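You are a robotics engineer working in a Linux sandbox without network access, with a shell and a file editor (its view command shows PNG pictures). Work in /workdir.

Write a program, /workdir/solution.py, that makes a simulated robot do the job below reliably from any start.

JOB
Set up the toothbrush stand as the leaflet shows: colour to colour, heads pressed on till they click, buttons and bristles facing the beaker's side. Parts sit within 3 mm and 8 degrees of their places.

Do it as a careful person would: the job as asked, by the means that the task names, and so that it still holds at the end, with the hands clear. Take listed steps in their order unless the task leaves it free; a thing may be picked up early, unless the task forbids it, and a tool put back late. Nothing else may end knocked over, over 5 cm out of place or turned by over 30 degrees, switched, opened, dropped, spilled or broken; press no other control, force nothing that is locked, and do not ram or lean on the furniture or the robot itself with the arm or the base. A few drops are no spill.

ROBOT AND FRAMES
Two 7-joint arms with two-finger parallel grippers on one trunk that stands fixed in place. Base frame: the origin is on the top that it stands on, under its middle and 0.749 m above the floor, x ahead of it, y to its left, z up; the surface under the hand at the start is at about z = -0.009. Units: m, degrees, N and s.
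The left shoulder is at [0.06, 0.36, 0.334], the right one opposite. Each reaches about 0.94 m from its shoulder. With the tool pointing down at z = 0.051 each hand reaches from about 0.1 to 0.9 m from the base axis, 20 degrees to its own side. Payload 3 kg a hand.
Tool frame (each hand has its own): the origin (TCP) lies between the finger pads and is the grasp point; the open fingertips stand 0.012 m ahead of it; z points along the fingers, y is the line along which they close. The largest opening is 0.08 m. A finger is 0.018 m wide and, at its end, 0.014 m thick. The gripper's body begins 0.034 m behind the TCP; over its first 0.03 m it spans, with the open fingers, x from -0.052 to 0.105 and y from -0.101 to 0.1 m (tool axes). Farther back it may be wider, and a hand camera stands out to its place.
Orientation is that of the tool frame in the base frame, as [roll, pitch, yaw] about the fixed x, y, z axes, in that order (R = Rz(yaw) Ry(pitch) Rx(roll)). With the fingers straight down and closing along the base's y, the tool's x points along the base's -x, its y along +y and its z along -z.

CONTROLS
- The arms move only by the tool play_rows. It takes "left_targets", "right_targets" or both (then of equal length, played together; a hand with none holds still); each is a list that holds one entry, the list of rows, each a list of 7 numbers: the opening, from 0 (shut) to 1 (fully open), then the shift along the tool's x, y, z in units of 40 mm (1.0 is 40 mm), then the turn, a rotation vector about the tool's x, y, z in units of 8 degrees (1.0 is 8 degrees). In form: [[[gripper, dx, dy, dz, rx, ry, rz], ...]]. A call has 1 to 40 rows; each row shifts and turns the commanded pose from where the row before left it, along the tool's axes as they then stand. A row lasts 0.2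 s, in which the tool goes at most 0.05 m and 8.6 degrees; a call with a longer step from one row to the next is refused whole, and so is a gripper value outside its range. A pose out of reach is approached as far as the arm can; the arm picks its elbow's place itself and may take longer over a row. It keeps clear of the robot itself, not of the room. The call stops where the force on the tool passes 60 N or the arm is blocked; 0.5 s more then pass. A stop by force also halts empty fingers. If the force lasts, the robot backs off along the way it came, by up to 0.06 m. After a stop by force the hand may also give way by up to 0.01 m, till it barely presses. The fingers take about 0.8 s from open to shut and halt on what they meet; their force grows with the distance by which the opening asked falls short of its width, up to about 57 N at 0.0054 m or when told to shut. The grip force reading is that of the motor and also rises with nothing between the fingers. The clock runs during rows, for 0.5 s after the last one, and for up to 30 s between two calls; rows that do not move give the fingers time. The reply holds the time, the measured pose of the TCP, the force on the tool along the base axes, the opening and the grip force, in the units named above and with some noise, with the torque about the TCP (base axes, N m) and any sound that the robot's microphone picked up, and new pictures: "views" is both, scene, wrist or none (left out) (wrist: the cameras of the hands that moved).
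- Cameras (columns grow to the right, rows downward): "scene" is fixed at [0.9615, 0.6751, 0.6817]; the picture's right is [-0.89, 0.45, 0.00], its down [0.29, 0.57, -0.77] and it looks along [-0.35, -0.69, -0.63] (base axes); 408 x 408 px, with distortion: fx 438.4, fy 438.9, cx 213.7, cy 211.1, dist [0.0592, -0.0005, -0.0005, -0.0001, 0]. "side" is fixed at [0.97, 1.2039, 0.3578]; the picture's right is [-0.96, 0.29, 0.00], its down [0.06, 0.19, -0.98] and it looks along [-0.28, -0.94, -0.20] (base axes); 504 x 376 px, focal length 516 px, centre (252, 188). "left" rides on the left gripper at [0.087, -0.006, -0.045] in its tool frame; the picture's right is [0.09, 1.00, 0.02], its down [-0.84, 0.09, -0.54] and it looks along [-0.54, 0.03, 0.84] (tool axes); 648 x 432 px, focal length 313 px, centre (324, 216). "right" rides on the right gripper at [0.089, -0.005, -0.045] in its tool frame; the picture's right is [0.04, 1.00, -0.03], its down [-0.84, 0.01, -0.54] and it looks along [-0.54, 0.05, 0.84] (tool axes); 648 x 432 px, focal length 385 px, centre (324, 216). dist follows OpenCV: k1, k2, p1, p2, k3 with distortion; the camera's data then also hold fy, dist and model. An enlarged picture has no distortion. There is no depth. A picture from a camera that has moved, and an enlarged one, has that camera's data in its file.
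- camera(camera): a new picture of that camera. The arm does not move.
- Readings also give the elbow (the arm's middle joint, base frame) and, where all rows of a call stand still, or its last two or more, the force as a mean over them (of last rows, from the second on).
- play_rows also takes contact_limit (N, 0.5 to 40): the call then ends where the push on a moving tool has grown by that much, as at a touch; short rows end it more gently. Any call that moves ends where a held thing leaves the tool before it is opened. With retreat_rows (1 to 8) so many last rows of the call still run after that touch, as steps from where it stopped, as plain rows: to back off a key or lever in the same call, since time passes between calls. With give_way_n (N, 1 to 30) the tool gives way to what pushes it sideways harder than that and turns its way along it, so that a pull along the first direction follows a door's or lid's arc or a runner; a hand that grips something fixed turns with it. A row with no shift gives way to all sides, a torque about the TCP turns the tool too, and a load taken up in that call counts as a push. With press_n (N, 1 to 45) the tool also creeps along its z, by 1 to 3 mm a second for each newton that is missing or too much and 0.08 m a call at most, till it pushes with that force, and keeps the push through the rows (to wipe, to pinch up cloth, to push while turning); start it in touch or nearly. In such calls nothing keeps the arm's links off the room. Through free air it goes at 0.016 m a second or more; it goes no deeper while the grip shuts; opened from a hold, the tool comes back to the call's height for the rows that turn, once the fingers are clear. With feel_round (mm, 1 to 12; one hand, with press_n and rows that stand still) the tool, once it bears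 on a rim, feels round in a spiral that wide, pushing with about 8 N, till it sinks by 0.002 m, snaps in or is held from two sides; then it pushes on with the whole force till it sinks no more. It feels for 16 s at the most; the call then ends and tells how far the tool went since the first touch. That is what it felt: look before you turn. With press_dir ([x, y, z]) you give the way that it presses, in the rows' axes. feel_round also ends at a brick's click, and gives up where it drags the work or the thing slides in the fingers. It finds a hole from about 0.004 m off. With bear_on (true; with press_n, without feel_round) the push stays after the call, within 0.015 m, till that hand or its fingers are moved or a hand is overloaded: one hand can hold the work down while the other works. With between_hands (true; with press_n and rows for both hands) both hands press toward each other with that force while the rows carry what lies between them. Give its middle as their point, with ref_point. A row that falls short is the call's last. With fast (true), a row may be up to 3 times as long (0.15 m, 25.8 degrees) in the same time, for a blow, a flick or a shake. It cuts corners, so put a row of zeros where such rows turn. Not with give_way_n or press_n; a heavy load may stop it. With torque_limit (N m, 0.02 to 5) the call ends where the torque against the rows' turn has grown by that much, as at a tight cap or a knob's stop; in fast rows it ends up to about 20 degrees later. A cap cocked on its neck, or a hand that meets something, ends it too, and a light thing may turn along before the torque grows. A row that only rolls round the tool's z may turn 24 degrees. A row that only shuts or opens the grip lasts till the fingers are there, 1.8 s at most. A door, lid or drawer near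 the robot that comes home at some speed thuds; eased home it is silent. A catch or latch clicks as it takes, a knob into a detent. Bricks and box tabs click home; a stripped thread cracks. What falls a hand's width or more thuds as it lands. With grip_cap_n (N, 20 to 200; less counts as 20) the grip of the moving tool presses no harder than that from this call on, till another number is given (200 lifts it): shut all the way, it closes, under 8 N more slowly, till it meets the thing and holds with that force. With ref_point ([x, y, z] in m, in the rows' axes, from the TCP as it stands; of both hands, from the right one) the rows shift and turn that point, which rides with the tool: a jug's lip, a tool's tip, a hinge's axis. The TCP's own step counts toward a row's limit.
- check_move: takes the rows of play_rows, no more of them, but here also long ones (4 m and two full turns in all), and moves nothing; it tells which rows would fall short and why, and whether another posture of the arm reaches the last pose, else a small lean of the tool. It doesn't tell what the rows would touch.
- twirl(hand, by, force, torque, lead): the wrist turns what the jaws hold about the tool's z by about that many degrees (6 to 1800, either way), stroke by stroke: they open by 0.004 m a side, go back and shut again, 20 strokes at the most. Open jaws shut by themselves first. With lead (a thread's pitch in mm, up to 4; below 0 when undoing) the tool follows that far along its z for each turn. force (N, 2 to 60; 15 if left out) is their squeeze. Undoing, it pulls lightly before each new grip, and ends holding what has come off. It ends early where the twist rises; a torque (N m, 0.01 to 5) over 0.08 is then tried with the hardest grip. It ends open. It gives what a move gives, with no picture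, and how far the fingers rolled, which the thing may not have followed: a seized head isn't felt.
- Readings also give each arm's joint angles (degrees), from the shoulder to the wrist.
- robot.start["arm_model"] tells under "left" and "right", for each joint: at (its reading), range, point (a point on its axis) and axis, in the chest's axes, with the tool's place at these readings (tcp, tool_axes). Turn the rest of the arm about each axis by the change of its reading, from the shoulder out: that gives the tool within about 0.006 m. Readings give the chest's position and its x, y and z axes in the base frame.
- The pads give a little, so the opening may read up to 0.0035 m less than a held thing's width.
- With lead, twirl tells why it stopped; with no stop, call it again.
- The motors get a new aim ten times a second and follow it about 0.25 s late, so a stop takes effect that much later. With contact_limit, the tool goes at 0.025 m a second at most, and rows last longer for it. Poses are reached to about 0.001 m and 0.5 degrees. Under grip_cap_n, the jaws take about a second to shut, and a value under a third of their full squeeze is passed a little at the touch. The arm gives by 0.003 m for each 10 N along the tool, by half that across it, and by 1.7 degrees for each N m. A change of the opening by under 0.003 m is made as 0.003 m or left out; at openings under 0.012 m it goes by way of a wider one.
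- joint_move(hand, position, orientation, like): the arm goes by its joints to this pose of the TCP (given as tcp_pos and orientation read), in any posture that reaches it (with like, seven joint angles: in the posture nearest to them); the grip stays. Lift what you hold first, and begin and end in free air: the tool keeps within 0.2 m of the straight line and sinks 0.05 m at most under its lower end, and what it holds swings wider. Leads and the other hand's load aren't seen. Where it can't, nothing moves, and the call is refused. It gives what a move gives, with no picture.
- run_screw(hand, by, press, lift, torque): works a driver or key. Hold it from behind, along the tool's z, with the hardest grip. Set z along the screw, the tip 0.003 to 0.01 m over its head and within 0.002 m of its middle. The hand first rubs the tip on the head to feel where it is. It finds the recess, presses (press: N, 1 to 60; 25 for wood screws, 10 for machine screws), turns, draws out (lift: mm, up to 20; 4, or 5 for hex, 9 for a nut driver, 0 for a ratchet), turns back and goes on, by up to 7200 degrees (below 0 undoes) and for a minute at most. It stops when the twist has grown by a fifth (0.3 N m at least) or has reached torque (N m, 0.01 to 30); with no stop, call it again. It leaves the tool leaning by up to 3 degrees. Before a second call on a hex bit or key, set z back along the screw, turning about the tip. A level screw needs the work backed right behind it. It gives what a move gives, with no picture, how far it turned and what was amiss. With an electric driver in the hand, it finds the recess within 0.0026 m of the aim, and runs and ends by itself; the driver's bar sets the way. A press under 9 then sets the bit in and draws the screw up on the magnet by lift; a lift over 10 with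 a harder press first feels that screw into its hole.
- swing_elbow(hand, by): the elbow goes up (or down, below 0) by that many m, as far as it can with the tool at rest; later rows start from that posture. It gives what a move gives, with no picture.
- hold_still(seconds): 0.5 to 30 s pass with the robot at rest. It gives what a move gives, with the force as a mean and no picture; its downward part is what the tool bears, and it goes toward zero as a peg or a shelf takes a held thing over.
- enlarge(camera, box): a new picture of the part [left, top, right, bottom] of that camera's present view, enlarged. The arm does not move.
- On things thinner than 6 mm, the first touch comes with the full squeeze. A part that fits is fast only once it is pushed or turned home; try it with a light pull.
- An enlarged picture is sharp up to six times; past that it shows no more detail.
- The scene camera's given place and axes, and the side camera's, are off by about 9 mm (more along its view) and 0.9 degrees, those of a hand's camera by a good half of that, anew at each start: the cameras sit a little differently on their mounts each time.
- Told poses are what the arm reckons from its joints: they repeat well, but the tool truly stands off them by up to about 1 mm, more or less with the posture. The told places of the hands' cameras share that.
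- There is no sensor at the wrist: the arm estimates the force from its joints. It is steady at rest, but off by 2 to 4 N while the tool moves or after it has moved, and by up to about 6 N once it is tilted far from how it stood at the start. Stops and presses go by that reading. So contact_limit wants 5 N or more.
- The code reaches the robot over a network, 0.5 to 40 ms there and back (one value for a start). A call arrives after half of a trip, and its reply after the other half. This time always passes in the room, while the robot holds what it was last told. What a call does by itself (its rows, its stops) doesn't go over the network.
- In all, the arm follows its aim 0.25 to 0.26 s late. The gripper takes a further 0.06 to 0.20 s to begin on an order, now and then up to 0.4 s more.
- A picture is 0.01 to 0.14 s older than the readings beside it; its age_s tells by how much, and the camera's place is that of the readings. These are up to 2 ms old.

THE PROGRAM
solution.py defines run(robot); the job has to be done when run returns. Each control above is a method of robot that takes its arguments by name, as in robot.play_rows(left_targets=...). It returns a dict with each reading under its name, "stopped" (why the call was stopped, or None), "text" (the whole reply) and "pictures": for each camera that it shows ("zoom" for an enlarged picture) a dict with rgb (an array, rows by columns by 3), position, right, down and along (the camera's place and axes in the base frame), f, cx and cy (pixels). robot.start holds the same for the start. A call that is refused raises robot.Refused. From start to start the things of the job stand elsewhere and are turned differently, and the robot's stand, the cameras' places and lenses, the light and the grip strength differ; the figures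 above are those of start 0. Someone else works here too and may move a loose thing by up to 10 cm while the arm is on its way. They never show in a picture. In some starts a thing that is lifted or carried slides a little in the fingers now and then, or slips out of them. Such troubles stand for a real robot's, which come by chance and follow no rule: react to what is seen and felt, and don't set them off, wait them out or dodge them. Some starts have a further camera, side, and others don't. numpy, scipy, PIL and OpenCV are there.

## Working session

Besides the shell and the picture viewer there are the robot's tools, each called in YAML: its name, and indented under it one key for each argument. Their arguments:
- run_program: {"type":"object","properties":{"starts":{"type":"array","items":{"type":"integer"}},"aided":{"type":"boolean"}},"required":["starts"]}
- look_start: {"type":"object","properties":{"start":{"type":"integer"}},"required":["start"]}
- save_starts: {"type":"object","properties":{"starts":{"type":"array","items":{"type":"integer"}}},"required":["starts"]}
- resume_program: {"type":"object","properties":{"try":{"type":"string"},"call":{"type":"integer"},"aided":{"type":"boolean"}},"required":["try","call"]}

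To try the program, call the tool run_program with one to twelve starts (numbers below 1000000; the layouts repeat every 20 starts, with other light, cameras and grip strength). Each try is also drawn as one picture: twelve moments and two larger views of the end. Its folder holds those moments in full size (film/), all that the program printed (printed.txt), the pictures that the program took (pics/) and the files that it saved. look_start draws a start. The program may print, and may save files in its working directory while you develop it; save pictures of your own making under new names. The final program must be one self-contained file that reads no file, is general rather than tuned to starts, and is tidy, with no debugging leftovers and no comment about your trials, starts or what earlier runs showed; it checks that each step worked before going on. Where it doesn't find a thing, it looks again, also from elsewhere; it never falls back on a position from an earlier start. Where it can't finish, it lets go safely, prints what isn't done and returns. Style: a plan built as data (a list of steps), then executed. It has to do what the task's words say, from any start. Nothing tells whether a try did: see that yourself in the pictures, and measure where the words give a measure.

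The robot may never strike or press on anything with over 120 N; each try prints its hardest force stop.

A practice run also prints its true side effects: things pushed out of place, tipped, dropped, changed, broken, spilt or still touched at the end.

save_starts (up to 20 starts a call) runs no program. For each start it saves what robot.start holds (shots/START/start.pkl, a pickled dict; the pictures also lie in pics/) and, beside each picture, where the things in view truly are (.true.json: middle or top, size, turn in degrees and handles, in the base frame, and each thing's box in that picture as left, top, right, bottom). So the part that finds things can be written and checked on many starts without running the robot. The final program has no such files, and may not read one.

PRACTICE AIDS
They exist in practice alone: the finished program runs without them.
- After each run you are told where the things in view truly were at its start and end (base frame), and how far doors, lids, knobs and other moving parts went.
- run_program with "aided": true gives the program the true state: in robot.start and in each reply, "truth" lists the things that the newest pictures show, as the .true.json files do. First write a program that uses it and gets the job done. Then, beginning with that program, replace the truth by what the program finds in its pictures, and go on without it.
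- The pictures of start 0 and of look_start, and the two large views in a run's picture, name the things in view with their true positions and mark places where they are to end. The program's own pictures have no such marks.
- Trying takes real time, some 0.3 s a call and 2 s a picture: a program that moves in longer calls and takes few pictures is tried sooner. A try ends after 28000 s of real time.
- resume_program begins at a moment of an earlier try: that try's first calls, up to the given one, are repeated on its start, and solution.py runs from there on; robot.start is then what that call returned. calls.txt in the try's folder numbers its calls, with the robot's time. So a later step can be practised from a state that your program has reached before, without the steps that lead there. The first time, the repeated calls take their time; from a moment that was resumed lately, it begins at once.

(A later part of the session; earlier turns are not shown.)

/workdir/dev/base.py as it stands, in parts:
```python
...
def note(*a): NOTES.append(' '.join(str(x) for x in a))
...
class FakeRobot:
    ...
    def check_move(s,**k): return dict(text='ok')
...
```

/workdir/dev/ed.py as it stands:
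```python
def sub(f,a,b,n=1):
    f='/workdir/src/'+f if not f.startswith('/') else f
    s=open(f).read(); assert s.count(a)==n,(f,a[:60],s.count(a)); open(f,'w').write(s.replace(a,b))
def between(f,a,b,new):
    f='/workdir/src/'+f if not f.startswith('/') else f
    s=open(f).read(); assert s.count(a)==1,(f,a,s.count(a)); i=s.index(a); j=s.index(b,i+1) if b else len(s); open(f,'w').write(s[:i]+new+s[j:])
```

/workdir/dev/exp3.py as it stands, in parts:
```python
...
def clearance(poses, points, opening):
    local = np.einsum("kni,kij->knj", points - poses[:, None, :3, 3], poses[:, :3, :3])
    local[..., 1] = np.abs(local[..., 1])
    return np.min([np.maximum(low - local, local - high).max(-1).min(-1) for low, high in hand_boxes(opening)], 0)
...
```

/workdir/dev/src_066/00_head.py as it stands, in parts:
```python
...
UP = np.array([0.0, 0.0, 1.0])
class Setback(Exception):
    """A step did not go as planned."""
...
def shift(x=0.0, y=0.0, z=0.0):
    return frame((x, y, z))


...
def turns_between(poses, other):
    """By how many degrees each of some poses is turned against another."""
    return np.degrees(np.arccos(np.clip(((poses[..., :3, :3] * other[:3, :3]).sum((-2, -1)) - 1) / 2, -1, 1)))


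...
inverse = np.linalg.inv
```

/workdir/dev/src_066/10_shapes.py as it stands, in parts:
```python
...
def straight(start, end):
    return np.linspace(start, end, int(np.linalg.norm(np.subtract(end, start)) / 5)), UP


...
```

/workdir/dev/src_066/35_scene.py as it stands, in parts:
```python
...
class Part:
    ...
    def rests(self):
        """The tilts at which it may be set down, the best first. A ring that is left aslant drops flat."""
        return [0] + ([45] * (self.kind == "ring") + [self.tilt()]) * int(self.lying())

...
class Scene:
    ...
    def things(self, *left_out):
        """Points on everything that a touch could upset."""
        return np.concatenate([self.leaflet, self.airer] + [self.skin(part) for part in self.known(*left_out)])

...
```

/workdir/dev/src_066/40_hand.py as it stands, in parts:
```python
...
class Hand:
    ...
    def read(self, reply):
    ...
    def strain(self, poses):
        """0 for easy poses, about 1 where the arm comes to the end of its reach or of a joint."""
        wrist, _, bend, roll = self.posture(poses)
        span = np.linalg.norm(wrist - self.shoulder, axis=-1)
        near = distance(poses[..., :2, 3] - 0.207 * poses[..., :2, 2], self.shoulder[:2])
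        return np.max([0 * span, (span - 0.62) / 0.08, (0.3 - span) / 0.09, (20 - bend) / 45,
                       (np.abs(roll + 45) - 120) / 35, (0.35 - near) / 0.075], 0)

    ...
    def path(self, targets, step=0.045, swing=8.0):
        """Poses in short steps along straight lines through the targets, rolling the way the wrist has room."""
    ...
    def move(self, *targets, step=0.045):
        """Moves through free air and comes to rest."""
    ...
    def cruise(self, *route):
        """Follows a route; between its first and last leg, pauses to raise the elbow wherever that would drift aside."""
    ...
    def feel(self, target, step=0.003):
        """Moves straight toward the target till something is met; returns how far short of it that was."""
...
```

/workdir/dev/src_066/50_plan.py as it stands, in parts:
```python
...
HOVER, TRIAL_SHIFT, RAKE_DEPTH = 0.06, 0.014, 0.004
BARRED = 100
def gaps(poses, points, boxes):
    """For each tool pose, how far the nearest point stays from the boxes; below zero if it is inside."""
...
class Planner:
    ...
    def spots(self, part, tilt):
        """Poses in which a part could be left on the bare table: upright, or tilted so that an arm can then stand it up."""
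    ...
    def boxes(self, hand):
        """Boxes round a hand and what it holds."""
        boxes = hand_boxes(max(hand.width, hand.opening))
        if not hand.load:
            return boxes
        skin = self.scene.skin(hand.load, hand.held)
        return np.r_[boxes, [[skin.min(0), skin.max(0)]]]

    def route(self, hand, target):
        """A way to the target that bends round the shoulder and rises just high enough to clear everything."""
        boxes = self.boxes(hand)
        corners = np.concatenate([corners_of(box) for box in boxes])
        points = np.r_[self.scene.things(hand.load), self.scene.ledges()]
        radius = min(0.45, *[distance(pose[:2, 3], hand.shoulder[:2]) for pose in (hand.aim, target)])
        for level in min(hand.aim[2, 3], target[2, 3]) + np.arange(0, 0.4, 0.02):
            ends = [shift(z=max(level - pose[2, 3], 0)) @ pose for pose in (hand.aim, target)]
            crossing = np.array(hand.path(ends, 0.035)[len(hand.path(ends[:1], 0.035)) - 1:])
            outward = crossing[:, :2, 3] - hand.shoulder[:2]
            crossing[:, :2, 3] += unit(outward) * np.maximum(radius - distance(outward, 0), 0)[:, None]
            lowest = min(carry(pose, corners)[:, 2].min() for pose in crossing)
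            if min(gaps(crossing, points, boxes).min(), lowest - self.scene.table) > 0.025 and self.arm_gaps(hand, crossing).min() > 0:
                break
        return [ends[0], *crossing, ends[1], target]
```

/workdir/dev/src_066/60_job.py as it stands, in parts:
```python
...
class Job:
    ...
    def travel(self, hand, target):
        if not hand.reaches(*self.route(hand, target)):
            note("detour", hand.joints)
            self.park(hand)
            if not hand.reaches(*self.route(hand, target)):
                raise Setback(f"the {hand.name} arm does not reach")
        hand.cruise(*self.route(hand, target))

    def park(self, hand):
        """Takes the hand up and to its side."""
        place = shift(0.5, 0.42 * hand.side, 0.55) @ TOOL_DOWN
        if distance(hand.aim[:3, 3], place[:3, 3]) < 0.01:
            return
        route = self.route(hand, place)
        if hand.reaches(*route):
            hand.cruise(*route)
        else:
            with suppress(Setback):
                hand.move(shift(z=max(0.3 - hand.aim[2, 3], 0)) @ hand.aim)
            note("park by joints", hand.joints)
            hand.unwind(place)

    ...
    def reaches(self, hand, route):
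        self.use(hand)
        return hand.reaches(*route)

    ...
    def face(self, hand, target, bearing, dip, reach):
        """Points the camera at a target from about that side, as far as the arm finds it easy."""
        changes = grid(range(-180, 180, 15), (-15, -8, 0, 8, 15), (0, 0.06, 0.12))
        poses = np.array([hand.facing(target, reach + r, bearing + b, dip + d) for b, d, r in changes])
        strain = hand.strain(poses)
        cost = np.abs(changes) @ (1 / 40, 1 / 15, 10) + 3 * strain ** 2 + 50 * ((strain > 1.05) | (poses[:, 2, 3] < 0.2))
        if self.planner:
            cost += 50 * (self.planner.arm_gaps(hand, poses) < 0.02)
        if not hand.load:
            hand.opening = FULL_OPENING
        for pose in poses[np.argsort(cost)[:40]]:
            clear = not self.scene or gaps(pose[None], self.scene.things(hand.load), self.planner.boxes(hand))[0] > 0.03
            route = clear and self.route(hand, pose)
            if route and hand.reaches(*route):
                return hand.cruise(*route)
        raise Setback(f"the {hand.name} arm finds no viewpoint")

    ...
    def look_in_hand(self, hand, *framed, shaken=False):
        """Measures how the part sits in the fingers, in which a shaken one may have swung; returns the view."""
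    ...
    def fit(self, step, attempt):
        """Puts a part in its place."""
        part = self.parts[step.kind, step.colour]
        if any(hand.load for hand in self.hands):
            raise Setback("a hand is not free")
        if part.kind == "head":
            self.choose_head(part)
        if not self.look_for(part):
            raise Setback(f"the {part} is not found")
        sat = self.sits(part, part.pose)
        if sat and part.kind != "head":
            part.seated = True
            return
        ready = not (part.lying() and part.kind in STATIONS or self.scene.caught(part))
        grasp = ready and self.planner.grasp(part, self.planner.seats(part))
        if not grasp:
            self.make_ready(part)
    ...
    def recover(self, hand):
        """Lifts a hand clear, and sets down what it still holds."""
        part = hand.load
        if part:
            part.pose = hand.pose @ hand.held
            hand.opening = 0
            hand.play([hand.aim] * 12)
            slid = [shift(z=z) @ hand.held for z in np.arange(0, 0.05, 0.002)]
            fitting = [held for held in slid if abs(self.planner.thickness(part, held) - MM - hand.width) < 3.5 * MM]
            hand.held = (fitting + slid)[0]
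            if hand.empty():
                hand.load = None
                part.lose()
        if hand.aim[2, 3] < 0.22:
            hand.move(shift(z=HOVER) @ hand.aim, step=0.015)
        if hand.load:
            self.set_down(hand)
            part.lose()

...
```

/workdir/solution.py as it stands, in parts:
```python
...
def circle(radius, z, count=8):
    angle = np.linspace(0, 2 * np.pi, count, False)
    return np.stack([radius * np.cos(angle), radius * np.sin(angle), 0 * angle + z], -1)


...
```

View /tmp/o.png

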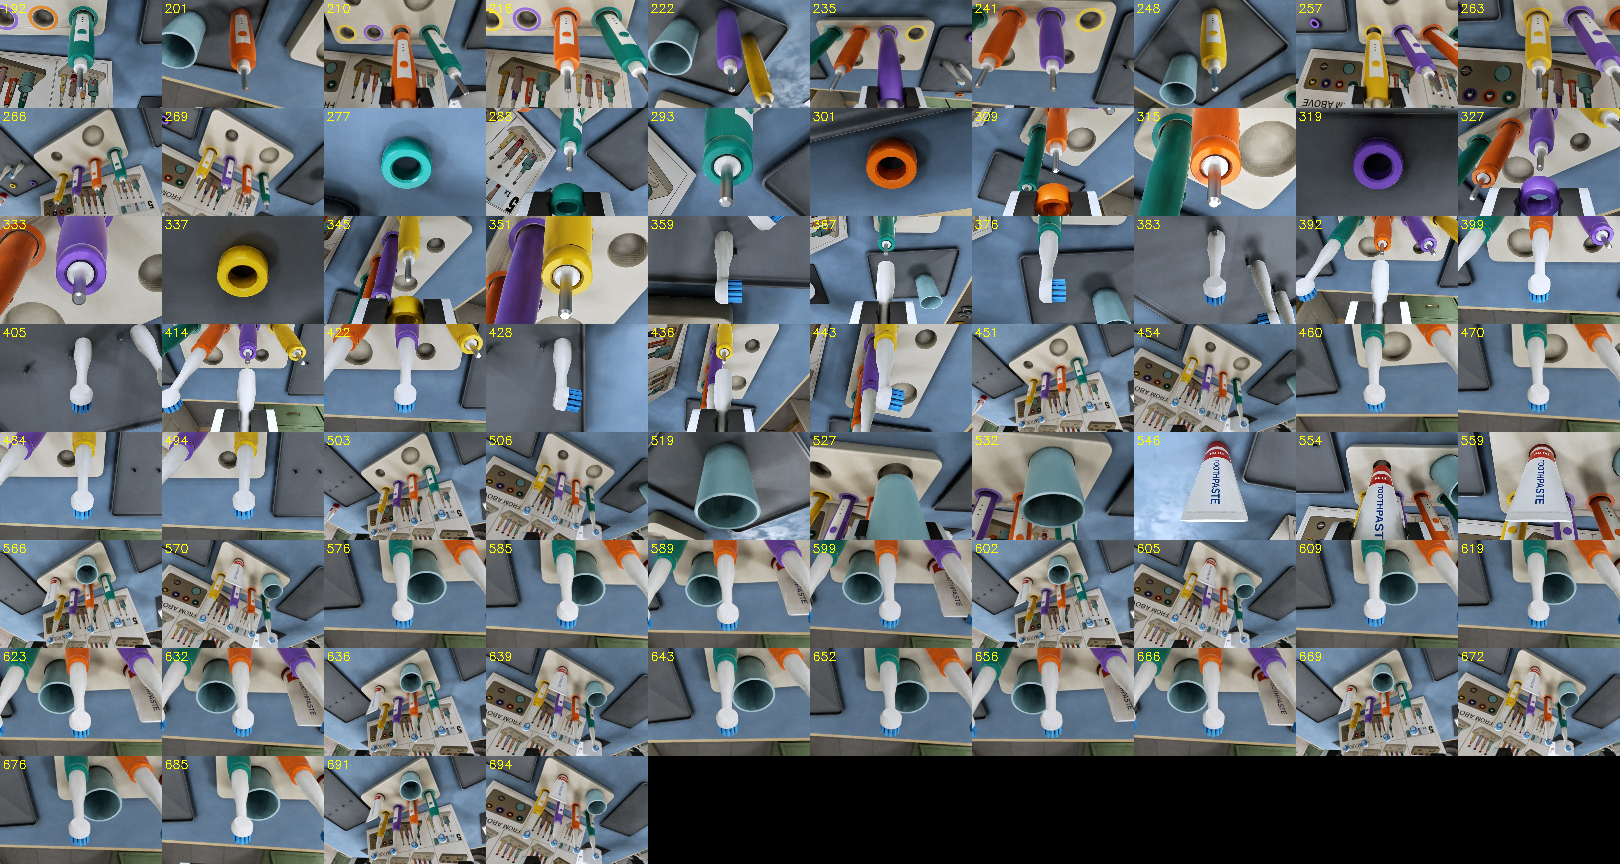

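```bash
cd /workdir && grep -n "def inspect" -A36 src/60_job.py | grep -n note; grep -h "inspect" runs/06[24]_*/log.txt | head -30; grep -c "out of place" runs/0[4-6]*/log.txt | grep -v ":0"
```

```text
[174 p42] STEP inspect handle None 0 145.8 247.8
[378 p71] STEP inspect head None 0 538.8 257.4
[439 p79] STEP inspect None None 0 630.3 603.7
[205 p42] STEP inspect handle None 0 227.2 283.5
[395 p68] STEP inspect head None 0 556.5 292.3
[416 p72] STEP inspect head None 1 597.6 292.3
[482 p80] STEP inspect None None 0 681.6 656.6
[206 p42] STEP inspect handle None 0 168.6 276.4
[443 p74] STEP inspect head None 0 598.8 288.7
[508 p82] STEP inspect None None 0 684.5 656.1
[300 p58] STEP inspect handle None 0 412.6 384.1
[503 p87] STEP inspect head None 0 686.6 384.1
[573 p95] STEP inspect None None 0 770.0 742.1
[200 p43] STEP inspect handle None 0 167.2 275.2
[759 p133] STEP inspect head None 0 1138.0 1082.0
[825 p141] STEP inspect None None 0 1221.9 1194.9
[188 p42] STEP inspect handle None 0 157.7 265.2
[397 p72] STEP inspect head None 0 550.8 273.4
[828 p169] STEP inspect None None 0 1160.1 1107.2
[180 p42] STEP inspect handle None 0 148.9 241.3
[370 p68] STEP inspect head None 0 518.4 392.9
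[431 p76] STEP inspect None None 0 600.3 575.9
[214 p42] STEP inspect handle None 0 178.5 282.3
[420 p68] STEP inspect head None 0 482.0 584.2
[485 p76] STEP inspect None None 0 482.0 658.0
[184 p42] STEP inspect handle None 0 48.6 248.0
[406 p68] STEP inspect head None 0 496.4 563.5
[466 p76] STEP inspect None None 0 496.4 629.2
[229 p51] STEP inspect handle None 0 199.6 308.1
[636 p101] STEP inspect head None 0 870.6 809.4
runs/041_start233/log.txt:1
runs/042_start241/log.txt:1
runs/048_start285/log.txt:3
runs/048_start303/log.txt:1
runs/048_start310/log.txt:6
runs/052_start306/log.txt:1
runs/062_start325/log.txt:1
```

```bash
cd /workdir && cp dev/final_066.py solution.py && cat >> solution.py <<'EOF'


def run(robot):
    s = robot.start
    P = Rotation.from_euler("xyz", s["left_orientation"], degrees=True).as_matrix()
    for h in (0.06, 0.23):
      for slant in (0.2, 0.5, 1.0):
        out = []
        for way in circle(slant * h, h):
            n = int(np.linalg.norm(way) / 0.1) + 1
            t = robot.check_move(left_targets=[[[1, *(P.T @ way / 0.04 / n).tolist(), 0, 0, 0]] * n])["text"]
            out.append("ok" if "every" in t else t[27:45])
        print(h, slant, out)
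EOF
```

```text
(no output)
```

resume_program:
  try: "066_start413"
  call: 491

```text
start 413: the program ran to its end; ended at 815 s after 48 calls; force stops 0; side effects: none; picture: runs/068_start413/film.png
truly, at the start (base frame, m): toothbrush stand middle [0.471, 0.031, 0.01], turned 103.0 degrees; toothbrush handle middle [0.532, -0.159, 0.075], turned 60.0 degrees; marker ring middle [0.507, 0.299, 0.004], turned -46.0 degrees; toothbrush handle middle [0.429, -0.278, 0.075], turned -93.0 degrees; marker ring middle [0.566, 0.418, 0.005], turned 10.0 degrees; toothbrush handle middle [0.465, -0.173, 0.075], turned -155.0 degrees; marker ring middle [0.543, 0.376, 0.004], turned 70.0 degrees; toothbrush handle middle [0.542, -0.263, 0.075], turned -129.0 degrees; marker ring middle [0.405, 0.445, 0.0], turned -38.0 degrees; rinsing beaker middle [0.612, -0.282, 0.038], turned 113.0 degrees; travel toothpaste middle [0.465, 0.451, 0.059], turned 7.0 degrees; brush head middle [0.463, 0.24, 0.035], turned 87.0 degrees; brush head middle [0.445, 0.275, 0.035], turned 141.0 degrees; brush head middle [0.477, 0.312, 0.035], turned 73.0 degrees; brush head middle [0.446, 0.353, 0.035], turned 157.0 degrees; handle tray middle [0.531, -0.226, 0.002], turned 93.0 degrees
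truly, at the end (base frame, m): toothbrush stand middle [0.471, 0.031, 0.01], turned 103.0 degrees; toothbrush handle middle [0.45, -0.064, 0.079], turned 104.0 degrees; marker ring middle [0.451, -0.064, 0.129], turned -120.0 degrees; toothbrush handle middle [0.437, -0.006, 0.079], turned 102.0 degrees; marker ring middle [0.348, 0.457, 0.0], turned 71.0 degrees; toothbrush handle middle [0.424, 0.05, 0.079], turned 105.0 degrees; marker ring middle [0.424, 0.05, 0.129], turned 43.0 degrees; toothbrush handle middle [0.412, 0.108, 0.079], turned 103.0 degrees; marker ring middle [0.412, 0.108, 0.129], turned -158.0 degrees; rinsing beaker middle [0.612, -0.282, 0.038], turned 113.0 degrees; travel toothpaste middle [0.47, 0.519, 0.059], turned 31.0 degrees; brush head middle [0.591, 0.039, 0.031], turned 59.0 degrees; brush head middle [0.531, 0.611, 0.031], turned 180.0 degrees; brush head middle [0.591, 0.158, 0.031], turned 60.0 degrees; brush head middle [0.349, 0.581, 0.031], turned -150.0 degrees; brush head tray middle [0.454, 0.302, 0.003], turned 99.0 degrees
0.06 0.2 [' row 1 (row 1: the', ' row 1 (row 1: the', ' row 1 (row 1: the', ' row 1 (row 1: the', ' row 1 (row 1: the', ' row 1 (row 1: the', ' row 1 (row 1: the', ' row 1 (row 1: the']
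0.06 0.5 [' row 1 (row 1: the', ' row 1 (row 1: the', ' row 1 (row 1: the', ' row 1 (row 1: the', ' row 1 (row 1: the', ' row 1 (row 1: the', ' row 1 (row 1: the', ' row 1 (row 1: the']
0.06 1.0 ['ok', 'ok', 'ok', ' row 1 (row 1: the', ' row 1 (row 1: the', ' row 1 (row 1: the', ' row 1 (row 1: the', ' row 1 (row 1: the']
0.23 0.2 [' row 1, 2, 3 (row ', ' row 1, 2, 3 (row ', ' row 1, 2, 3 (row ', ' row 1, 2, 3 (row ', ' row 1, 2, 3 (row ', ' row 1, 2, 3 (row ', ' row 1, 2, 3 (row ', ' row 1, 2, 3 (row ']
0.23 0.5 [' row 1, 2, 3 (row ', ' row 1, 2, 3 (row ', ' row 1, 2, 3 (row ', ' row 1, 2, 3 (row ', ' row 1, 2, 3 (row ', ' row 1, 2, 3 (row ', ' row 1, 2, 3 (row ', ' row 1, 2, 3 (row ']
0.23 1.0 [' row 2, 3, 4 (row ', ' row 3, 4 (row 3: ', ' row 3, 4 (row 3: ', ' row 1, 2, 3, 4 (r', ' row 1, 2, 3, 4 (r', ' row 1, 2, 3, 4 (r', ' row 1, 2, 3, 4 (r', ' row 1, 2, 3, 4 (r']
```

```bash
cd /workdir && cat dev/ed.py && grep -n "note(" src/60_job.py | cut -c1-170 && grep -n "def set_down" -A28 src/60_job.py
```

```text
def sub(f,a,b,n=1):
    f='/workdir/src/'+f if not f.startswith('/') else f
    s=open(f).read(); assert s.count(a)==n,(f,a[:60],s.count(a)); open(f,'w').write(s.replace(a,b))
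def between(f,a,b,new):
    f='/workdir/src/'+f if not f.startswith('/') else f
    s=open(f).read(); assert s.count(a)==1,(f,a,s.count(a)); i=s.index(a); j=s.index(b,i+1) if b else len(s); open(f,'w').write(s[:i]+new+s[j:])
40:            note("detour", hand.joints)
57:            note("park by joints", hand.joints)
221:        note("pick", part, hand.name, "%.1f" % grasp.cost, pose[:3, 3] * 1e3, "lean %.0f" % angle_between(-pose[:3, 2], UP), "turn %.0f" % heading(grasp.hold[:3, 0]),
242:        note("gripped %.1f of %.1f" % (hand.width * 1e3, (hand.width - excess) * 1e3), "%.1f" % (short * 1e3), stopped or "")
273:        note("levered", hand.pose[:3, 3] * 1e3, hand.force, hand.reply[f"{hand.name}_wrist_torque"], hand.width)
293:        note("  around", sample(view.paint("table"), view.project(carry(start, around))) * 100)
315:        note("in hand %.2f" % share, change[:3, 3] * 1e3, turn_of(change), "w %.1f" % (hand.width * 1e3))
332:            note("  handle %.2f" % share, (pose[:3, 3] - handle.pose[:3, 3]) * 1e3)
337:            note("  stand %.2f" % share, (pose[:3, 3] - scene.stand[:3, 3]) * 1e3)
373:                note("  lowered", (inverse(scene.seat(part)) @ hand.pose @ hand.held)[:3, 3] * 1e3, hand.force, "%.1f" % (travel * 1e3))
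398:                note("  stage", force, "%.1f" % (self.above_seat(hand) * 1e3))
405:        note("  pressed", hand.force[2], hand.clicked, (inverse(self.scene.seat(hand.load)) @ hand.pose @ hand.held)[:3, 3] * 1e3)
447:        note("sits", part, offset[:3, 3] * 1e3, "%.1f %.1f %.1f" % (self.spin(part, pose), spin, tilt))
523:        note("setting aside", part)
606:            note("STEP", *step, self.attempts[step], self.hands[0].reply["clock"], self.hands[1].reply["clock"])
614:                note("SETBACK", setback)
411:    def set_down(self, hand):
412-        """Stands the held part on a bare place of the table, or lays it there if the hand cannot stand it up."""
413-        part = hand.load
414-        part.pose = hand.pose @ hand.held
415-        goals = [self.planner.goal(hand, part, inverse(hand.held), hand.release, self.planner.spots(part, tilt))
416-                 for tilt in part.rests()]
417-        goal = min(goals, key=lambda goal: max(goal[0], BARRED))[1]
418-        if goal is None:
419-            raise Setback(f"there is no room to set the {part} down")
420-        self.travel(hand, shift(z=0.04) @ goal @ inverse(hand.held))
421-        with suppress(Setback):
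422-            self.look_in_hand(hand, shaken=True)
423-            hand.move(shift(z=0.035) @ goal @ inverse(hand.held), step=0.008)
424-        for _ in range(2):
425-            hand.feel(shift(z=goal[2, 3] - (hand.aim @ hand.held)[2, 3] - 0.008) @ hand.aim, 0.0025)
426-            if (hand.pose @ hand.held - goal)[2, 3] < 1.5 * MM:
427-                break
428-        if part.kind == "head" and hand.held[2, 2] < -0.98:
429-            # Loosened fingers slide down the neck first, lest the brush hang on one of them.
430-            hand.set_jaws(0.0125)
431-            hand.edge(*[hand.aim @ shift(z=0.003)] * 2)
432-            hand.held = shift(z=-0.003) @ hand.held
433-        self.let_go(hand)
434-
435-    def spin(self, part, pose):
436-        """By how much a part in that pose is turned from the way it is to face."""
437-        period = SYMMETRY[part.kind]
438-        return wrap(heading((inverse(self.scene.stand) @ pose)[:3, 0]), period) if period > 90 else 0.0
439-
```

```bash
cd /workdir && python3 - <<'EOF'
exec(open('/workdir/dev/ed.py').read())
F='60_job.py'
between(F,'''        part = hand.load
        part.pose = hand.pose @ hand.held
        goals = [''','''        for _ in range(2):
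            hand.feel(shift(z=goal''','''        part = hand.load
        for _ in range(2):
            part.pose = hand.pose @ hand.held
            goals = [self.planner.goal(hand, part, inverse(hand.held), hand.release, self.planner.spots(part, tilt))
                     for tilt in part.rests()]
            goal = min(goals, key=lambda goal: max(goal[0], BARRED))[1]
            if goal is None:
                raise Setback(f"there is no room to set the {part} down")
            self.travel(hand, shift(z=0.04) @ goal @ inverse(hand.held))
            with suppress(Setback):
                self.look_in_hand(hand, shaken=True)
            note("  spot", goal[:3, 3] * 1e3, [round(g[0], 1) for g in goals], hand.strain(hand.aim), hand.joints)
            if turns_between(goal @ inverse(hand.held), hand.aim) < 5:
                break
        with suppress(Setback):
            hand.move(shift(z=0.035) @ goal @ inverse(hand.held), step=0.008)
''')
sub(F,'''            with suppress(Setback):
                hand.move(shift(z=max(0.3 - hand.aim[2, 3], 0)) @ hand.aim)
''','''            with suppress(Setback):
                while hand.aim[2, 3] < 0.28:
                    self.rise(hand)
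''')
sub(F,'''    def park(self, hand):
''','''    def rise(self, hand):
        """Lifts a hand a little: straight up, or along a free slant where the arm cannot go straight."""
        for way in [HOVER * UP, *circle(HOVER, HOVER), *circle(2 * HOVER, HOVER)]:
            poses = np.array(hand.path([shift(*way) @ hand.aim], 0.01))
            free = not way[:2].any() or self.planner and self.planner.clearance(hand, poses) > 0
            if free and hand.reaches(poses[-1]):
                return hand.move(poses[-1], step=0.015)
        raise Setback(f"the {hand.name} arm cannot rise")

    def park(self, hand):
''')
between(F,'''        for pose in poses[np.argsort(cost)[:40]]:''','''        raise Setback(f"the {hand.name} arm finds no''','''        for count in (20, 40):
            for pose in poses[np.argsort(cost)[:count]]:
                route = (not self.planner or self.planner.clearance(hand, pose[None]) > 0.03) and self.route(hand, pose)
                if route and hand.reaches(*route):
                    return hand.cruise(*route)
            self.park(hand)
''')
sub(F,'''            hand.move(shift(z=HOVER) @ hand.aim, step=0.015)
        if hand.load:''','''            self.rise(hand)
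        if hand.load:''')
sub(F,'''            raise Setback("a hand is not free")
''','''            raise Setback("a hand is not free")
        for hand in self.hands:
            if hand.aim[2, 3] < 0.2 and not hand.reaches(shift(z=0.15) @ hand.aim):
                self.park(hand)
''')
sub('50_plan.py','''    def route(self, hand, target):''','''    def clearance(self, hand, poses):
        """How near a hand and what it holds come to other things in any of the poses."""
        return gaps(poses, self.scene.things(hand.load), self.boxes(hand)).min()

    def route(self, hand, target):''')
EOF
sed -n 28,110p src/60_job.py; sh build.sh
```

```text
        self.overviews, self.searches = [], 0

    # Moving about

    def route(self, hand, target):
        if self.planner:
            return self.planner.route(hand, target)
        level = max(hand.aim[2, 3], target[2, 3], 0.3)
        return [shift(z=level - pose[2, 3]) @ pose for pose in (hand.aim, target)] + [target]

    def travel(self, hand, target):
        if not hand.reaches(*self.route(hand, target)):
            note("detour", hand.joints)
            self.park(hand)
            if not hand.reaches(*self.route(hand, target)):
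                raise Setback(f"the {hand.name} arm does not reach")
        hand.cruise(*self.route(hand, target))

    def rise(self, hand):
        """Lifts a hand a little: straight up, or along a free slant where the arm cannot go straight."""
        for way in [HOVER * UP, *circle(HOVER, HOVER), *circle(2 * HOVER, HOVER)]:
            poses = np.array(hand.path([shift(*way) @ hand.aim], 0.01))
            free = not way[:2].any() or self.planner and self.planner.clearance(hand, poses) > 0
            if free and hand.reaches(poses[-1]):
                return hand.move(poses[-1], step=0.015)
        raise Setback(f"the {hand.name} arm cannot rise")

    def park(self, hand):
        """Takes the hand up and to its side."""
        place = shift(0.5, 0.42 * hand.side, 0.55) @ TOOL_DOWN
        if distance(hand.aim[:3, 3], place[:3, 3]) < 0.01:
            return
        route = self.route(hand, place)
        if hand.reaches(*route):
            hand.cruise(*route)
        else:
            with suppress(Setback):
                while hand.aim[2, 3] < 0.28:
                    self.rise(hand)
            note("park by joints", hand.joints)
            hand.unwind(place)

    def use(self, hand):
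        """Makes room for one hand to work."""
        for other in self.hands:
            if other is not hand:
                self.park(other)

    def reaches(self, hand, route):
        self.use(hand)
        return hand.reaches(*route)

    def nearest_hand(self, place):
        return min(self.hands, key=lambda hand: abs(distance(hand.shoulder[:2], place[:2]) - 0.45))

    def face(self, hand, target, bearing, dip, reach):
        """Points the camera at a target from about that side, as far as the arm finds it easy."""
        changes = grid(range(-180, 180, 15), (-15, -8, 0, 8, 15), (0, 0.06, 0.12))
        poses = np.array([hand.facing(target, reach + r, bearing + b, dip + d) for b, d, r in changes])
        strain = hand.strain(poses)
        cost = np.abs(changes) @ (1 / 40, 1 / 15, 10) + 3 * strain ** 2 + 50 * ((strain > 1.05) | (poses[:, 2, 3] < 0.2))
        if self.planner:
            cost += 50 * (self.planner.arm_gaps(hand, poses) < 0.02)
        if not hand.load:
            hand.opening = FULL_OPENING
        for count in (20, 40):
            for pose in poses[np.argsort(cost)[:count]]:
                route = (not self.planner or self.planner.clearance(hand, pose[None]) > 0.03) and self.route(hand, pose)
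                if route and hand.reaches(*route):
                    return hand.cruise(*route)
            self.park(hand)
        raise Setback(f"the {hand.name} arm finds no viewpoint")

    def look_round(self, hand, target, viewpoints, *framing):
        self.use(hand)
        views = []
        for bearing, dip, reach in viewpoints:
            self.face(hand, target, heading(target - hand.shoulder) + bearing * hand.side, dip, reach)
            views.append(hand.picture(*framing))
        return views

    # Finding things
```

run_program:
  starts: [404,413,415,412,424,433]
  aided: true

```text
start 404: the program ran to its end; ended at 1095 s after 704 calls; force stops 0; side effects: none; picture: runs/069_start404/film.png
truly, at the start (base frame, m): toothbrush stand middle [0.41, -0.018, 0.012], turned 91.0 degrees; toothbrush handle middle [0.367, -0.261, 0.078], turned -98.0 degrees; marker ring middle [0.611, 0.388, 0.002], turned 124.0 degrees; toothbrush handle middle [0.443, -0.241, 0.078], turned -74.0 degrees; marker ring middle [0.622, 0.29, 0.002], turned 7.0 degrees; toothbrush handle middle [0.435, -0.38, 0.078], turned -155.0 degrees; marker ring middle [0.382, 0.21, 0.006], turned -136.0 degrees; toothbrush handle middle [0.377, -0.354, 0.078], turned -46.0 degrees; marker ring middle [0.411, 0.294, 0.006], turned -122.0 degrees; rinsing beaker middle [0.488, -0.317, 0.041], turned -140.0 degrees; travel toothpaste middle [0.387, 0.392, 0.062], turned -78.0 degrees; brush head middle [0.466, 0.182, 0.038], turned 94.0 degrees; brush head middle [0.481, 0.229, 0.038], turned 139.0 degrees; brush head middle [0.471, 0.281, 0.038], turned 70.0 degrees; brush head middle [0.475, 0.335, 0.038], turned 163.0 degrees; handle tray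 middle [0.447, -0.302, 0.003], turned 95.0 degrees
truly, at the end (base frame, m): toothbrush stand middle [0.41, -0.018, 0.012], turned 91.0 degrees; toothbrush handle middle [0.37, -0.109, 0.083], turned 86.0 degrees; marker ring middle [0.37, -0.11, 0.134], turned 53.0 degrees; toothbrush handle middle [0.369, -0.049, 0.083], turned 92.0 degrees; marker ring middle [0.37, -0.049, 0.134], turned -35.0 degrees; toothbrush handle middle [0.368, 0.011, 0.083], turned 89.0 degrees; marker ring middle [0.369, 0.012, 0.134], turned -165.0 degrees; toothbrush handle middle [0.367, 0.073, 0.083], turned 91.0 degrees; marker ring middle [0.367, 0.073, 0.134], turned -155.0 degrees; rinsing beaker middle [0.443, -0.077, 0.053], turned -107.0 degrees; travel toothpaste middle [0.441, 0.043, 0.075], turned -88.0 degrees; brush head middle [0.371, -0.109, 0.175], turned 91.0 degrees; brush head middle [0.371, -0.049, 0.175], turned 91.0 degrees; brush head middle [0.37, 0.011, 0.175], turned 92.0 degrees; brush head middle [0.368, 0.073, 0.175], turned 91.0 degrees
Setback (1x): the ring (teal) is not where it was.
Setback (7x): a part is out of place.
The toothbrush stand is set up.

start 413: the program ran to its end; ended at 1144 s after 751 calls; force stops 0; side effects: none; picture: runs/069_start413/film.png
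truly, at the start (base frame, m): toothbrush stand middle [0.471, 0.031, 0.01], turned 103.0 degrees; toothbrush handle middle [0.532, -0.159, 0.075], turned 60.0 degrees; marker ring middle [0.507, 0.299, 0.004], turned -46.0 degrees; toothbrush handle middle [0.429, -0.278, 0.075], turned -93.0 degrees; marker ring middle [0.566, 0.418, 0.005], turned 10.0 degrees; toothbrush handle middle [0.465, -0.173, 0.075], turned -155.0 degrees; marker ring middle [0.543, 0.376, 0.004], turned 70.0 degrees; toothbrush handle middle [0.542, -0.263, 0.075], turned -129.0 degrees; marker ring middle [0.405, 0.445, 0.0], turned -38.0 degrees; rinsing beaker middle [0.612, -0.282, 0.038], turned 113.0 degrees; travel toothpaste middle [0.465, 0.451, 0.059], turned 7.0 degrees; brush head middle [0.463, 0.24, 0.035], turned 87.0 degrees; brush head middle [0.445, 0.275, 0.035], turned 141.0 degrees; brush head middle [0.477, 0.312, 0.035], turned 73.0 degrees; brush head middle [0.446, 0.353, 0.035], turned 157.0 degrees; handle tray middle [0.531, -0.226, 0.002], turned 93.0 degrees
truly, at the end (base frame, m): toothbrush stand middle [0.471, 0.031, 0.01], turned 103.0 degrees; toothbrush handle middle [0.451, -0.064, 0.079], turned 104.0 degrees; marker ring middle [0.45, -0.064, 0.129], turned -117.0 degrees; toothbrush handle middle [0.438, -0.007, 0.079], turned 103.0 degrees; marker ring middle [0.438, -0.007, 0.129], turned -110.0 degrees; toothbrush handle middle [0.424, 0.051, 0.079], turned 105.0 degrees; marker ring middle [0.424, 0.051, 0.129], turned 46.0 degrees; toothbrush handle middle [0.411, 0.109, 0.079], turned 103.0 degrees; marker ring middle [0.411, 0.109, 0.129], turned -155.0 degrees; rinsing beaker middle [0.514, -0.019, 0.05], turned 142.0 degrees;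 travel toothpaste middle [0.487, 0.095, 0.071], turned -77.0 degrees; brush head middle [0.452, -0.063, 0.169], turned 103.0 degrees; brush head middle [0.426, 0.052, 0.169], turned 103.0 degrees; brush head middle [0.44, -0.007, 0.169], turned 102.0 degrees; brush head middle [0.413, 0.109, 0.169], turned 102.0 degrees
truly, parts that move: pink gift box right wall top turns from 90 (shut) to 0 (open) degrees: 0 at the start, 0 to 0 on the way, 0 at the end; pink gift box front wall turns from 90 (shut) to 0 (open) degrees: -0 at the start, -0 to -0 on the way, -0 at the end
The toothbrush stand is set up.

start 415: the program ran to its end; ended at 1080 s after 712 calls; force stops 1, the hardest at 60 N; side effects: none; picture: runs/069_start415/film.png
truly, at the start (base frame, m): toothbrush stand middle [0.444, -0.059, 0.014], turned 92.0 degrees; toothbrush handle middle [0.381, -0.295, 0.08], turned -41.0 degrees; marker ring middle [0.544, 0.357, 0.004], turned 45.0 degrees; toothbrush handle middle [0.458, -0.283, 0.08], turned 33.0 degrees; marker ring middle [0.537, 0.142, 0.008], turned -143.0 degrees; toothbrush handle middle [0.419, -0.407, 0.08], turned 118.0 degrees; marker ring middle [0.669, 0.217, 0.009], turned 113.0 degrees; toothbrush handle middle [0.472, -0.408, 0.08], turned 165.0 degrees; marker ring middle [0.632, 0.23, 0.008], turned -48.0 degrees; rinsing beaker middle [0.551, -0.363, 0.043], turned 153.0 degrees; travel toothpaste middle [0.441, 0.286, 0.068], turned 93.0 degrees; brush head middle [0.478, 0.172, 0.04], turned 40.0 degrees; brush head middle [0.503, 0.199, 0.04], turned 89.0 degrees; brush head middle [0.551, 0.231, 0.04], turned 12.0 degrees; brush head middle [0.54, 0.268, 0.04], turned 43.0 degrees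; handle tray middle [0.486, -0.332, 0.005], turned 97.0 degrees
truly, at the end (base frame, m): toothbrush stand middle [0.444, -0.059, 0.014], turned 92.0 degrees; toothbrush handle middle [0.406, -0.152, 0.085], turned 91.0 degrees; marker ring middle [0.406, -0.152, 0.136], turned -5.0 degrees; toothbrush handle middle [0.403, -0.091, 0.085], turned 90.0 degrees; marker ring middle [0.403, -0.091, 0.136], turned -156.0 degrees; toothbrush handle middle [0.401, -0.029, 0.085], turned 96.0 degrees; marker ring middle [0.401, -0.029, 0.136], turned 174.0 degrees; toothbrush handle middle [0.399, 0.032, 0.085], turned 91.0 degrees; marker ring middle [0.399, 0.032, 0.136], turned -78.0 degrees; rinsing beaker middle [0.478, -0.118, 0.056], turned -168.0 degrees; travel toothpaste middle [0.473, 0.004, 0.077], turned 92.0 degrees; brush head middle [0.4, 0.032, 0.178], turned 93.0 degrees; brush head middle [0.407, -0.152, 0.178], turned 91.0 degrees; brush head middle [0.404, -0.091, 0.178], turned 92.0 degrees; brush head middle [0.403, -0.029, 0.178], turned 93.0 degrees
The toothbrush stand is set up.

start 412: the program ran to its end; ended at 759 s after 563 calls; force stops 0; side effects: none; picture: runs/069_start412/film.png
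truly, at the start (base frame, m): toothbrush stand middle [0.476, 0.005, 0.012], turned 97.0 degrees; toothbrush handle middle [0.479, -0.363, 0.074], turned 150.0 degrees; marker ring middle [0.463, 0.366, 0.007], turned 29.0 degrees; toothbrush handle middle [0.447, -0.234, 0.074], turned -96.0 degrees; marker ring middle [0.39, 0.415, 0.003], turned 136.0 degrees; toothbrush handle middle [0.518, -0.349, 0.074], turned 59.0 degrees; marker ring middle [0.453, 0.327, 0.007], turned -12.0 degrees; toothbrush handle middle [0.527, -0.259, 0.074], turned -55.0 degrees; marker ring middle [0.467, 0.243, 0.007], turned -6.0 degrees; rinsing beaker middle [0.624, -0.322, 0.039], turned 99.0 degrees; travel toothpaste middle [0.526, 0.317, 0.013], turned 7.0 degrees; brush head middle [0.505, 0.222, 0.037], turned 104.0 degrees; brush head middle [0.502, 0.261, 0.037], turned 144.0 degrees; brush head middle [0.494, 0.306, 0.037], turned 114.0 degrees; brush head middle [0.44, 0.336, 0.037], turned 110.0 degrees; handle tray middle [0.548, -0.29, 0.004], turned 98.0 degrees
truly, at the end (base frame, m): toothbrush stand middle [0.476, 0.005, 0.012], turned 97.0 degrees; toothbrush handle middle [0.449, -0.084, 0.078], turned 98.0 degrees; marker ring middle [0.449, -0.084, 0.126], turned -75.0 degrees; toothbrush handle middle [0.441, -0.027, 0.078], turned 97.0 degrees; marker ring middle [0.441, -0.028, 0.126], turned 82.0 degrees; toothbrush handle middle [0.434, 0.028, 0.078], turned 96.0 degrees; marker ring middle [0.434, 0.028, 0.126], turned -77.0 degrees; toothbrush handle middle [0.427, 0.084, 0.078], turned 97.0 degrees; marker ring middle [0.427, 0.084, 0.126], turned -3.0 degrees; rinsing beaker middle [0.512, -0.047, 0.051], turned 124.0 degrees; travel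 toothpaste middle [0.498, 0.064, 0.071], turned -83.0 degrees; brush head middle [0.443, -0.027, 0.164], turned 97.0 degrees; brush head middle [0.45, -0.084, 0.164], turned 101.0 degrees; brush head middle [0.436, 0.028, 0.164], turned 97.0 degrees; brush head middle [0.429, 0.084, 0.164], turned 97.0 degrees
Setback (1x): a part is out of place.
The toothbrush stand is set up.

start 424: the program ran to its end; ended at 1661 s after 1019 calls; force stops 0; side effects: none; picture: runs/069_start424/film.png
truly, at the start (base frame, m): toothbrush stand middle [0.41, -0.018, 0.012], turned 91.0 degrees; toothbrush handle middle [0.367, -0.261, 0.078], turned -98.0 degrees; marker ring middle [0.611, 0.388, 0.002], turned 124.0 degrees; toothbrush handle middle [0.443, -0.241, 0.078], turned -74.0 degrees; marker ring middle [0.622, 0.29, 0.002], turned 7.0 degrees; toothbrush handle middle [0.435, -0.38, 0.078], turned -155.0 degrees; marker ring middle [0.382, 0.21, 0.006], turned -136.0 degrees; toothbrush handle middle [0.377, -0.354, 0.078], turned -46.0 degrees; marker ring middle [0.411, 0.294, 0.006], turned -122.0 degrees; rinsing beaker middle [0.488, -0.317, 0.041], turned -140.0 degrees; travel toothpaste middle [0.387, 0.392, 0.062], turned -78.0 degrees; brush head middle [0.466, 0.182, 0.038], turned 94.0 degrees; brush head middle [0.481, 0.229, 0.038], turned 139.0 degrees; brush head middle [0.471, 0.281, 0.038], turned 70.0 degrees; brush head middle [0.475, 0.335, 0.038], turned 163.0 degrees; brush head tray middle [0.478, 0.244, 0.006], turned 91.0 degrees
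truly, at the end (base frame, m): toothbrush stand middle [0.41, -0.018, 0.012], turned 91.0 degrees; toothbrush handle middle [0.37, -0.109, 0.083], turned 90.0 degrees; marker ring middle [0.37, -0.109, 0.134], turned 41.0 degrees; toothbrush handle middle [0.369, -0.048, 0.083], turned 91.0 degrees; marker ring middle [0.37, -0.048, 0.134], turned -27.0 degrees; toothbrush handle middle [0.368, 0.013, 0.083], turned 88.0 degrees; marker ring middle [0.369, 0.012, 0.134], turned 173.0 degrees; toothbrush handle middle [0.366, 0.073, 0.083], turned 91.0 degrees; marker ring middle [0.366, 0.073, 0.134], turned -154.0 degrees; rinsing beaker middle [0.443, -0.078, 0.053], turned -108.0 degrees; travel toothpaste middle [0.441, 0.043, 0.075], turned -89.0 degrees; brush head middle [0.372, -0.109, 0.175], turned 91.0 degrees; brush head middle [0.371, -0.048, 0.175], turned 90.0 degrees; brush head middle [0.37, 0.013, 0.175], turned 91.0 degrees; brush head middle [0.368, 0.073, 0.175], turned 91.0 degrees
Setback (1x): the right arm stopped in row 5 (right hand): the held thing left the tool; the commanded pose is now the measured one.
Setback (1x): a hand is not free.
Setback (16x): a part is out of place.
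Not done: inspect head

start 433: the program ran to its end; ended at 1140 s after 741 calls; force stops 1, the hardest at 60 N; side effects: none; picture: runs/069_start433/film.png
truly, at the start (base frame, m): toothbrush stand middle [0.471, 0.031, 0.01], turned 103.0 degrees; toothbrush handle middle [0.532, -0.158, 0.075], turned 60.0 degrees; marker ring middle [0.507, 0.299, 0.004], turned -46.0 degrees; toothbrush handle middle [0.429, -0.278, 0.075], turned -93.0 degrees; marker ring middle [0.566, 0.418, 0.005], turned 10.0 degrees; toothbrush handle middle [0.465, -0.173, 0.075], turned -155.0 degrees; marker ring middle [0.542, 0.376, 0.004], turned 70.0 degrees; toothbrush handle middle [0.542, -0.263, 0.075], turned -129.0 degrees; marker ring middle [0.405, 0.445, 0.0], turned -38.0 degrees; rinsing beaker middle [0.612, -0.282, 0.038], turned 113.0 degrees; travel toothpaste middle [0.465, 0.451, 0.059], turned 7.0 degrees; brush head middle [0.463, 0.24, 0.035], turned 87.0 degrees; brush head middle [0.445, 0.275, 0.035], turned 141.0 degrees; brush head middle [0.477, 0.312, 0.035], turned 73.0 degrees; brush head middle [0.446, 0.353, 0.035], turned 157.0 degrees; brush head tray middle [0.458, 0.298, 0.003], turned 100.0 degrees
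truly, at the end (base frame, m): toothbrush stand middle [0.471, 0.031, 0.01], turned 103.0 degrees; toothbrush handle middle [0.45, -0.063, 0.079], turned 104.0 degrees; marker ring middle [0.45, -0.063, 0.129], turned -120.0 degrees; toothbrush handle middle [0.437, -0.006, 0.079], turned 102.0 degrees; marker ring middle [0.437, -0.007, 0.129], turned -134.0 degrees; toothbrush handle middle [0.424, 0.051, 0.079], turned 102.0 degrees; marker ring middle [0.423, 0.051, 0.129], turned 41.0 degrees; toothbrush handle middle [0.411, 0.109, 0.079], turned 103.0 degrees; marker ring middle [0.411, 0.11, 0.129], turned -163.0 degrees; rinsing beaker middle [0.514, -0.019, 0.05], turned 136.0 degrees; travel toothpaste middle [0.488, 0.095, 0.071], turned -76.0 degrees; brush head middle [0.452, -0.063, 0.169], turned 102.0 degrees; brush head middle [0.425, 0.051, 0.169], turned 102.0 degrees; brush head middle [0.439, -0.006, 0.169], turned 103.0 degrees; brush head middle [0.412, 0.109, 0.169], turned 102.0 degrees
The toothbrush stand is set up.
```

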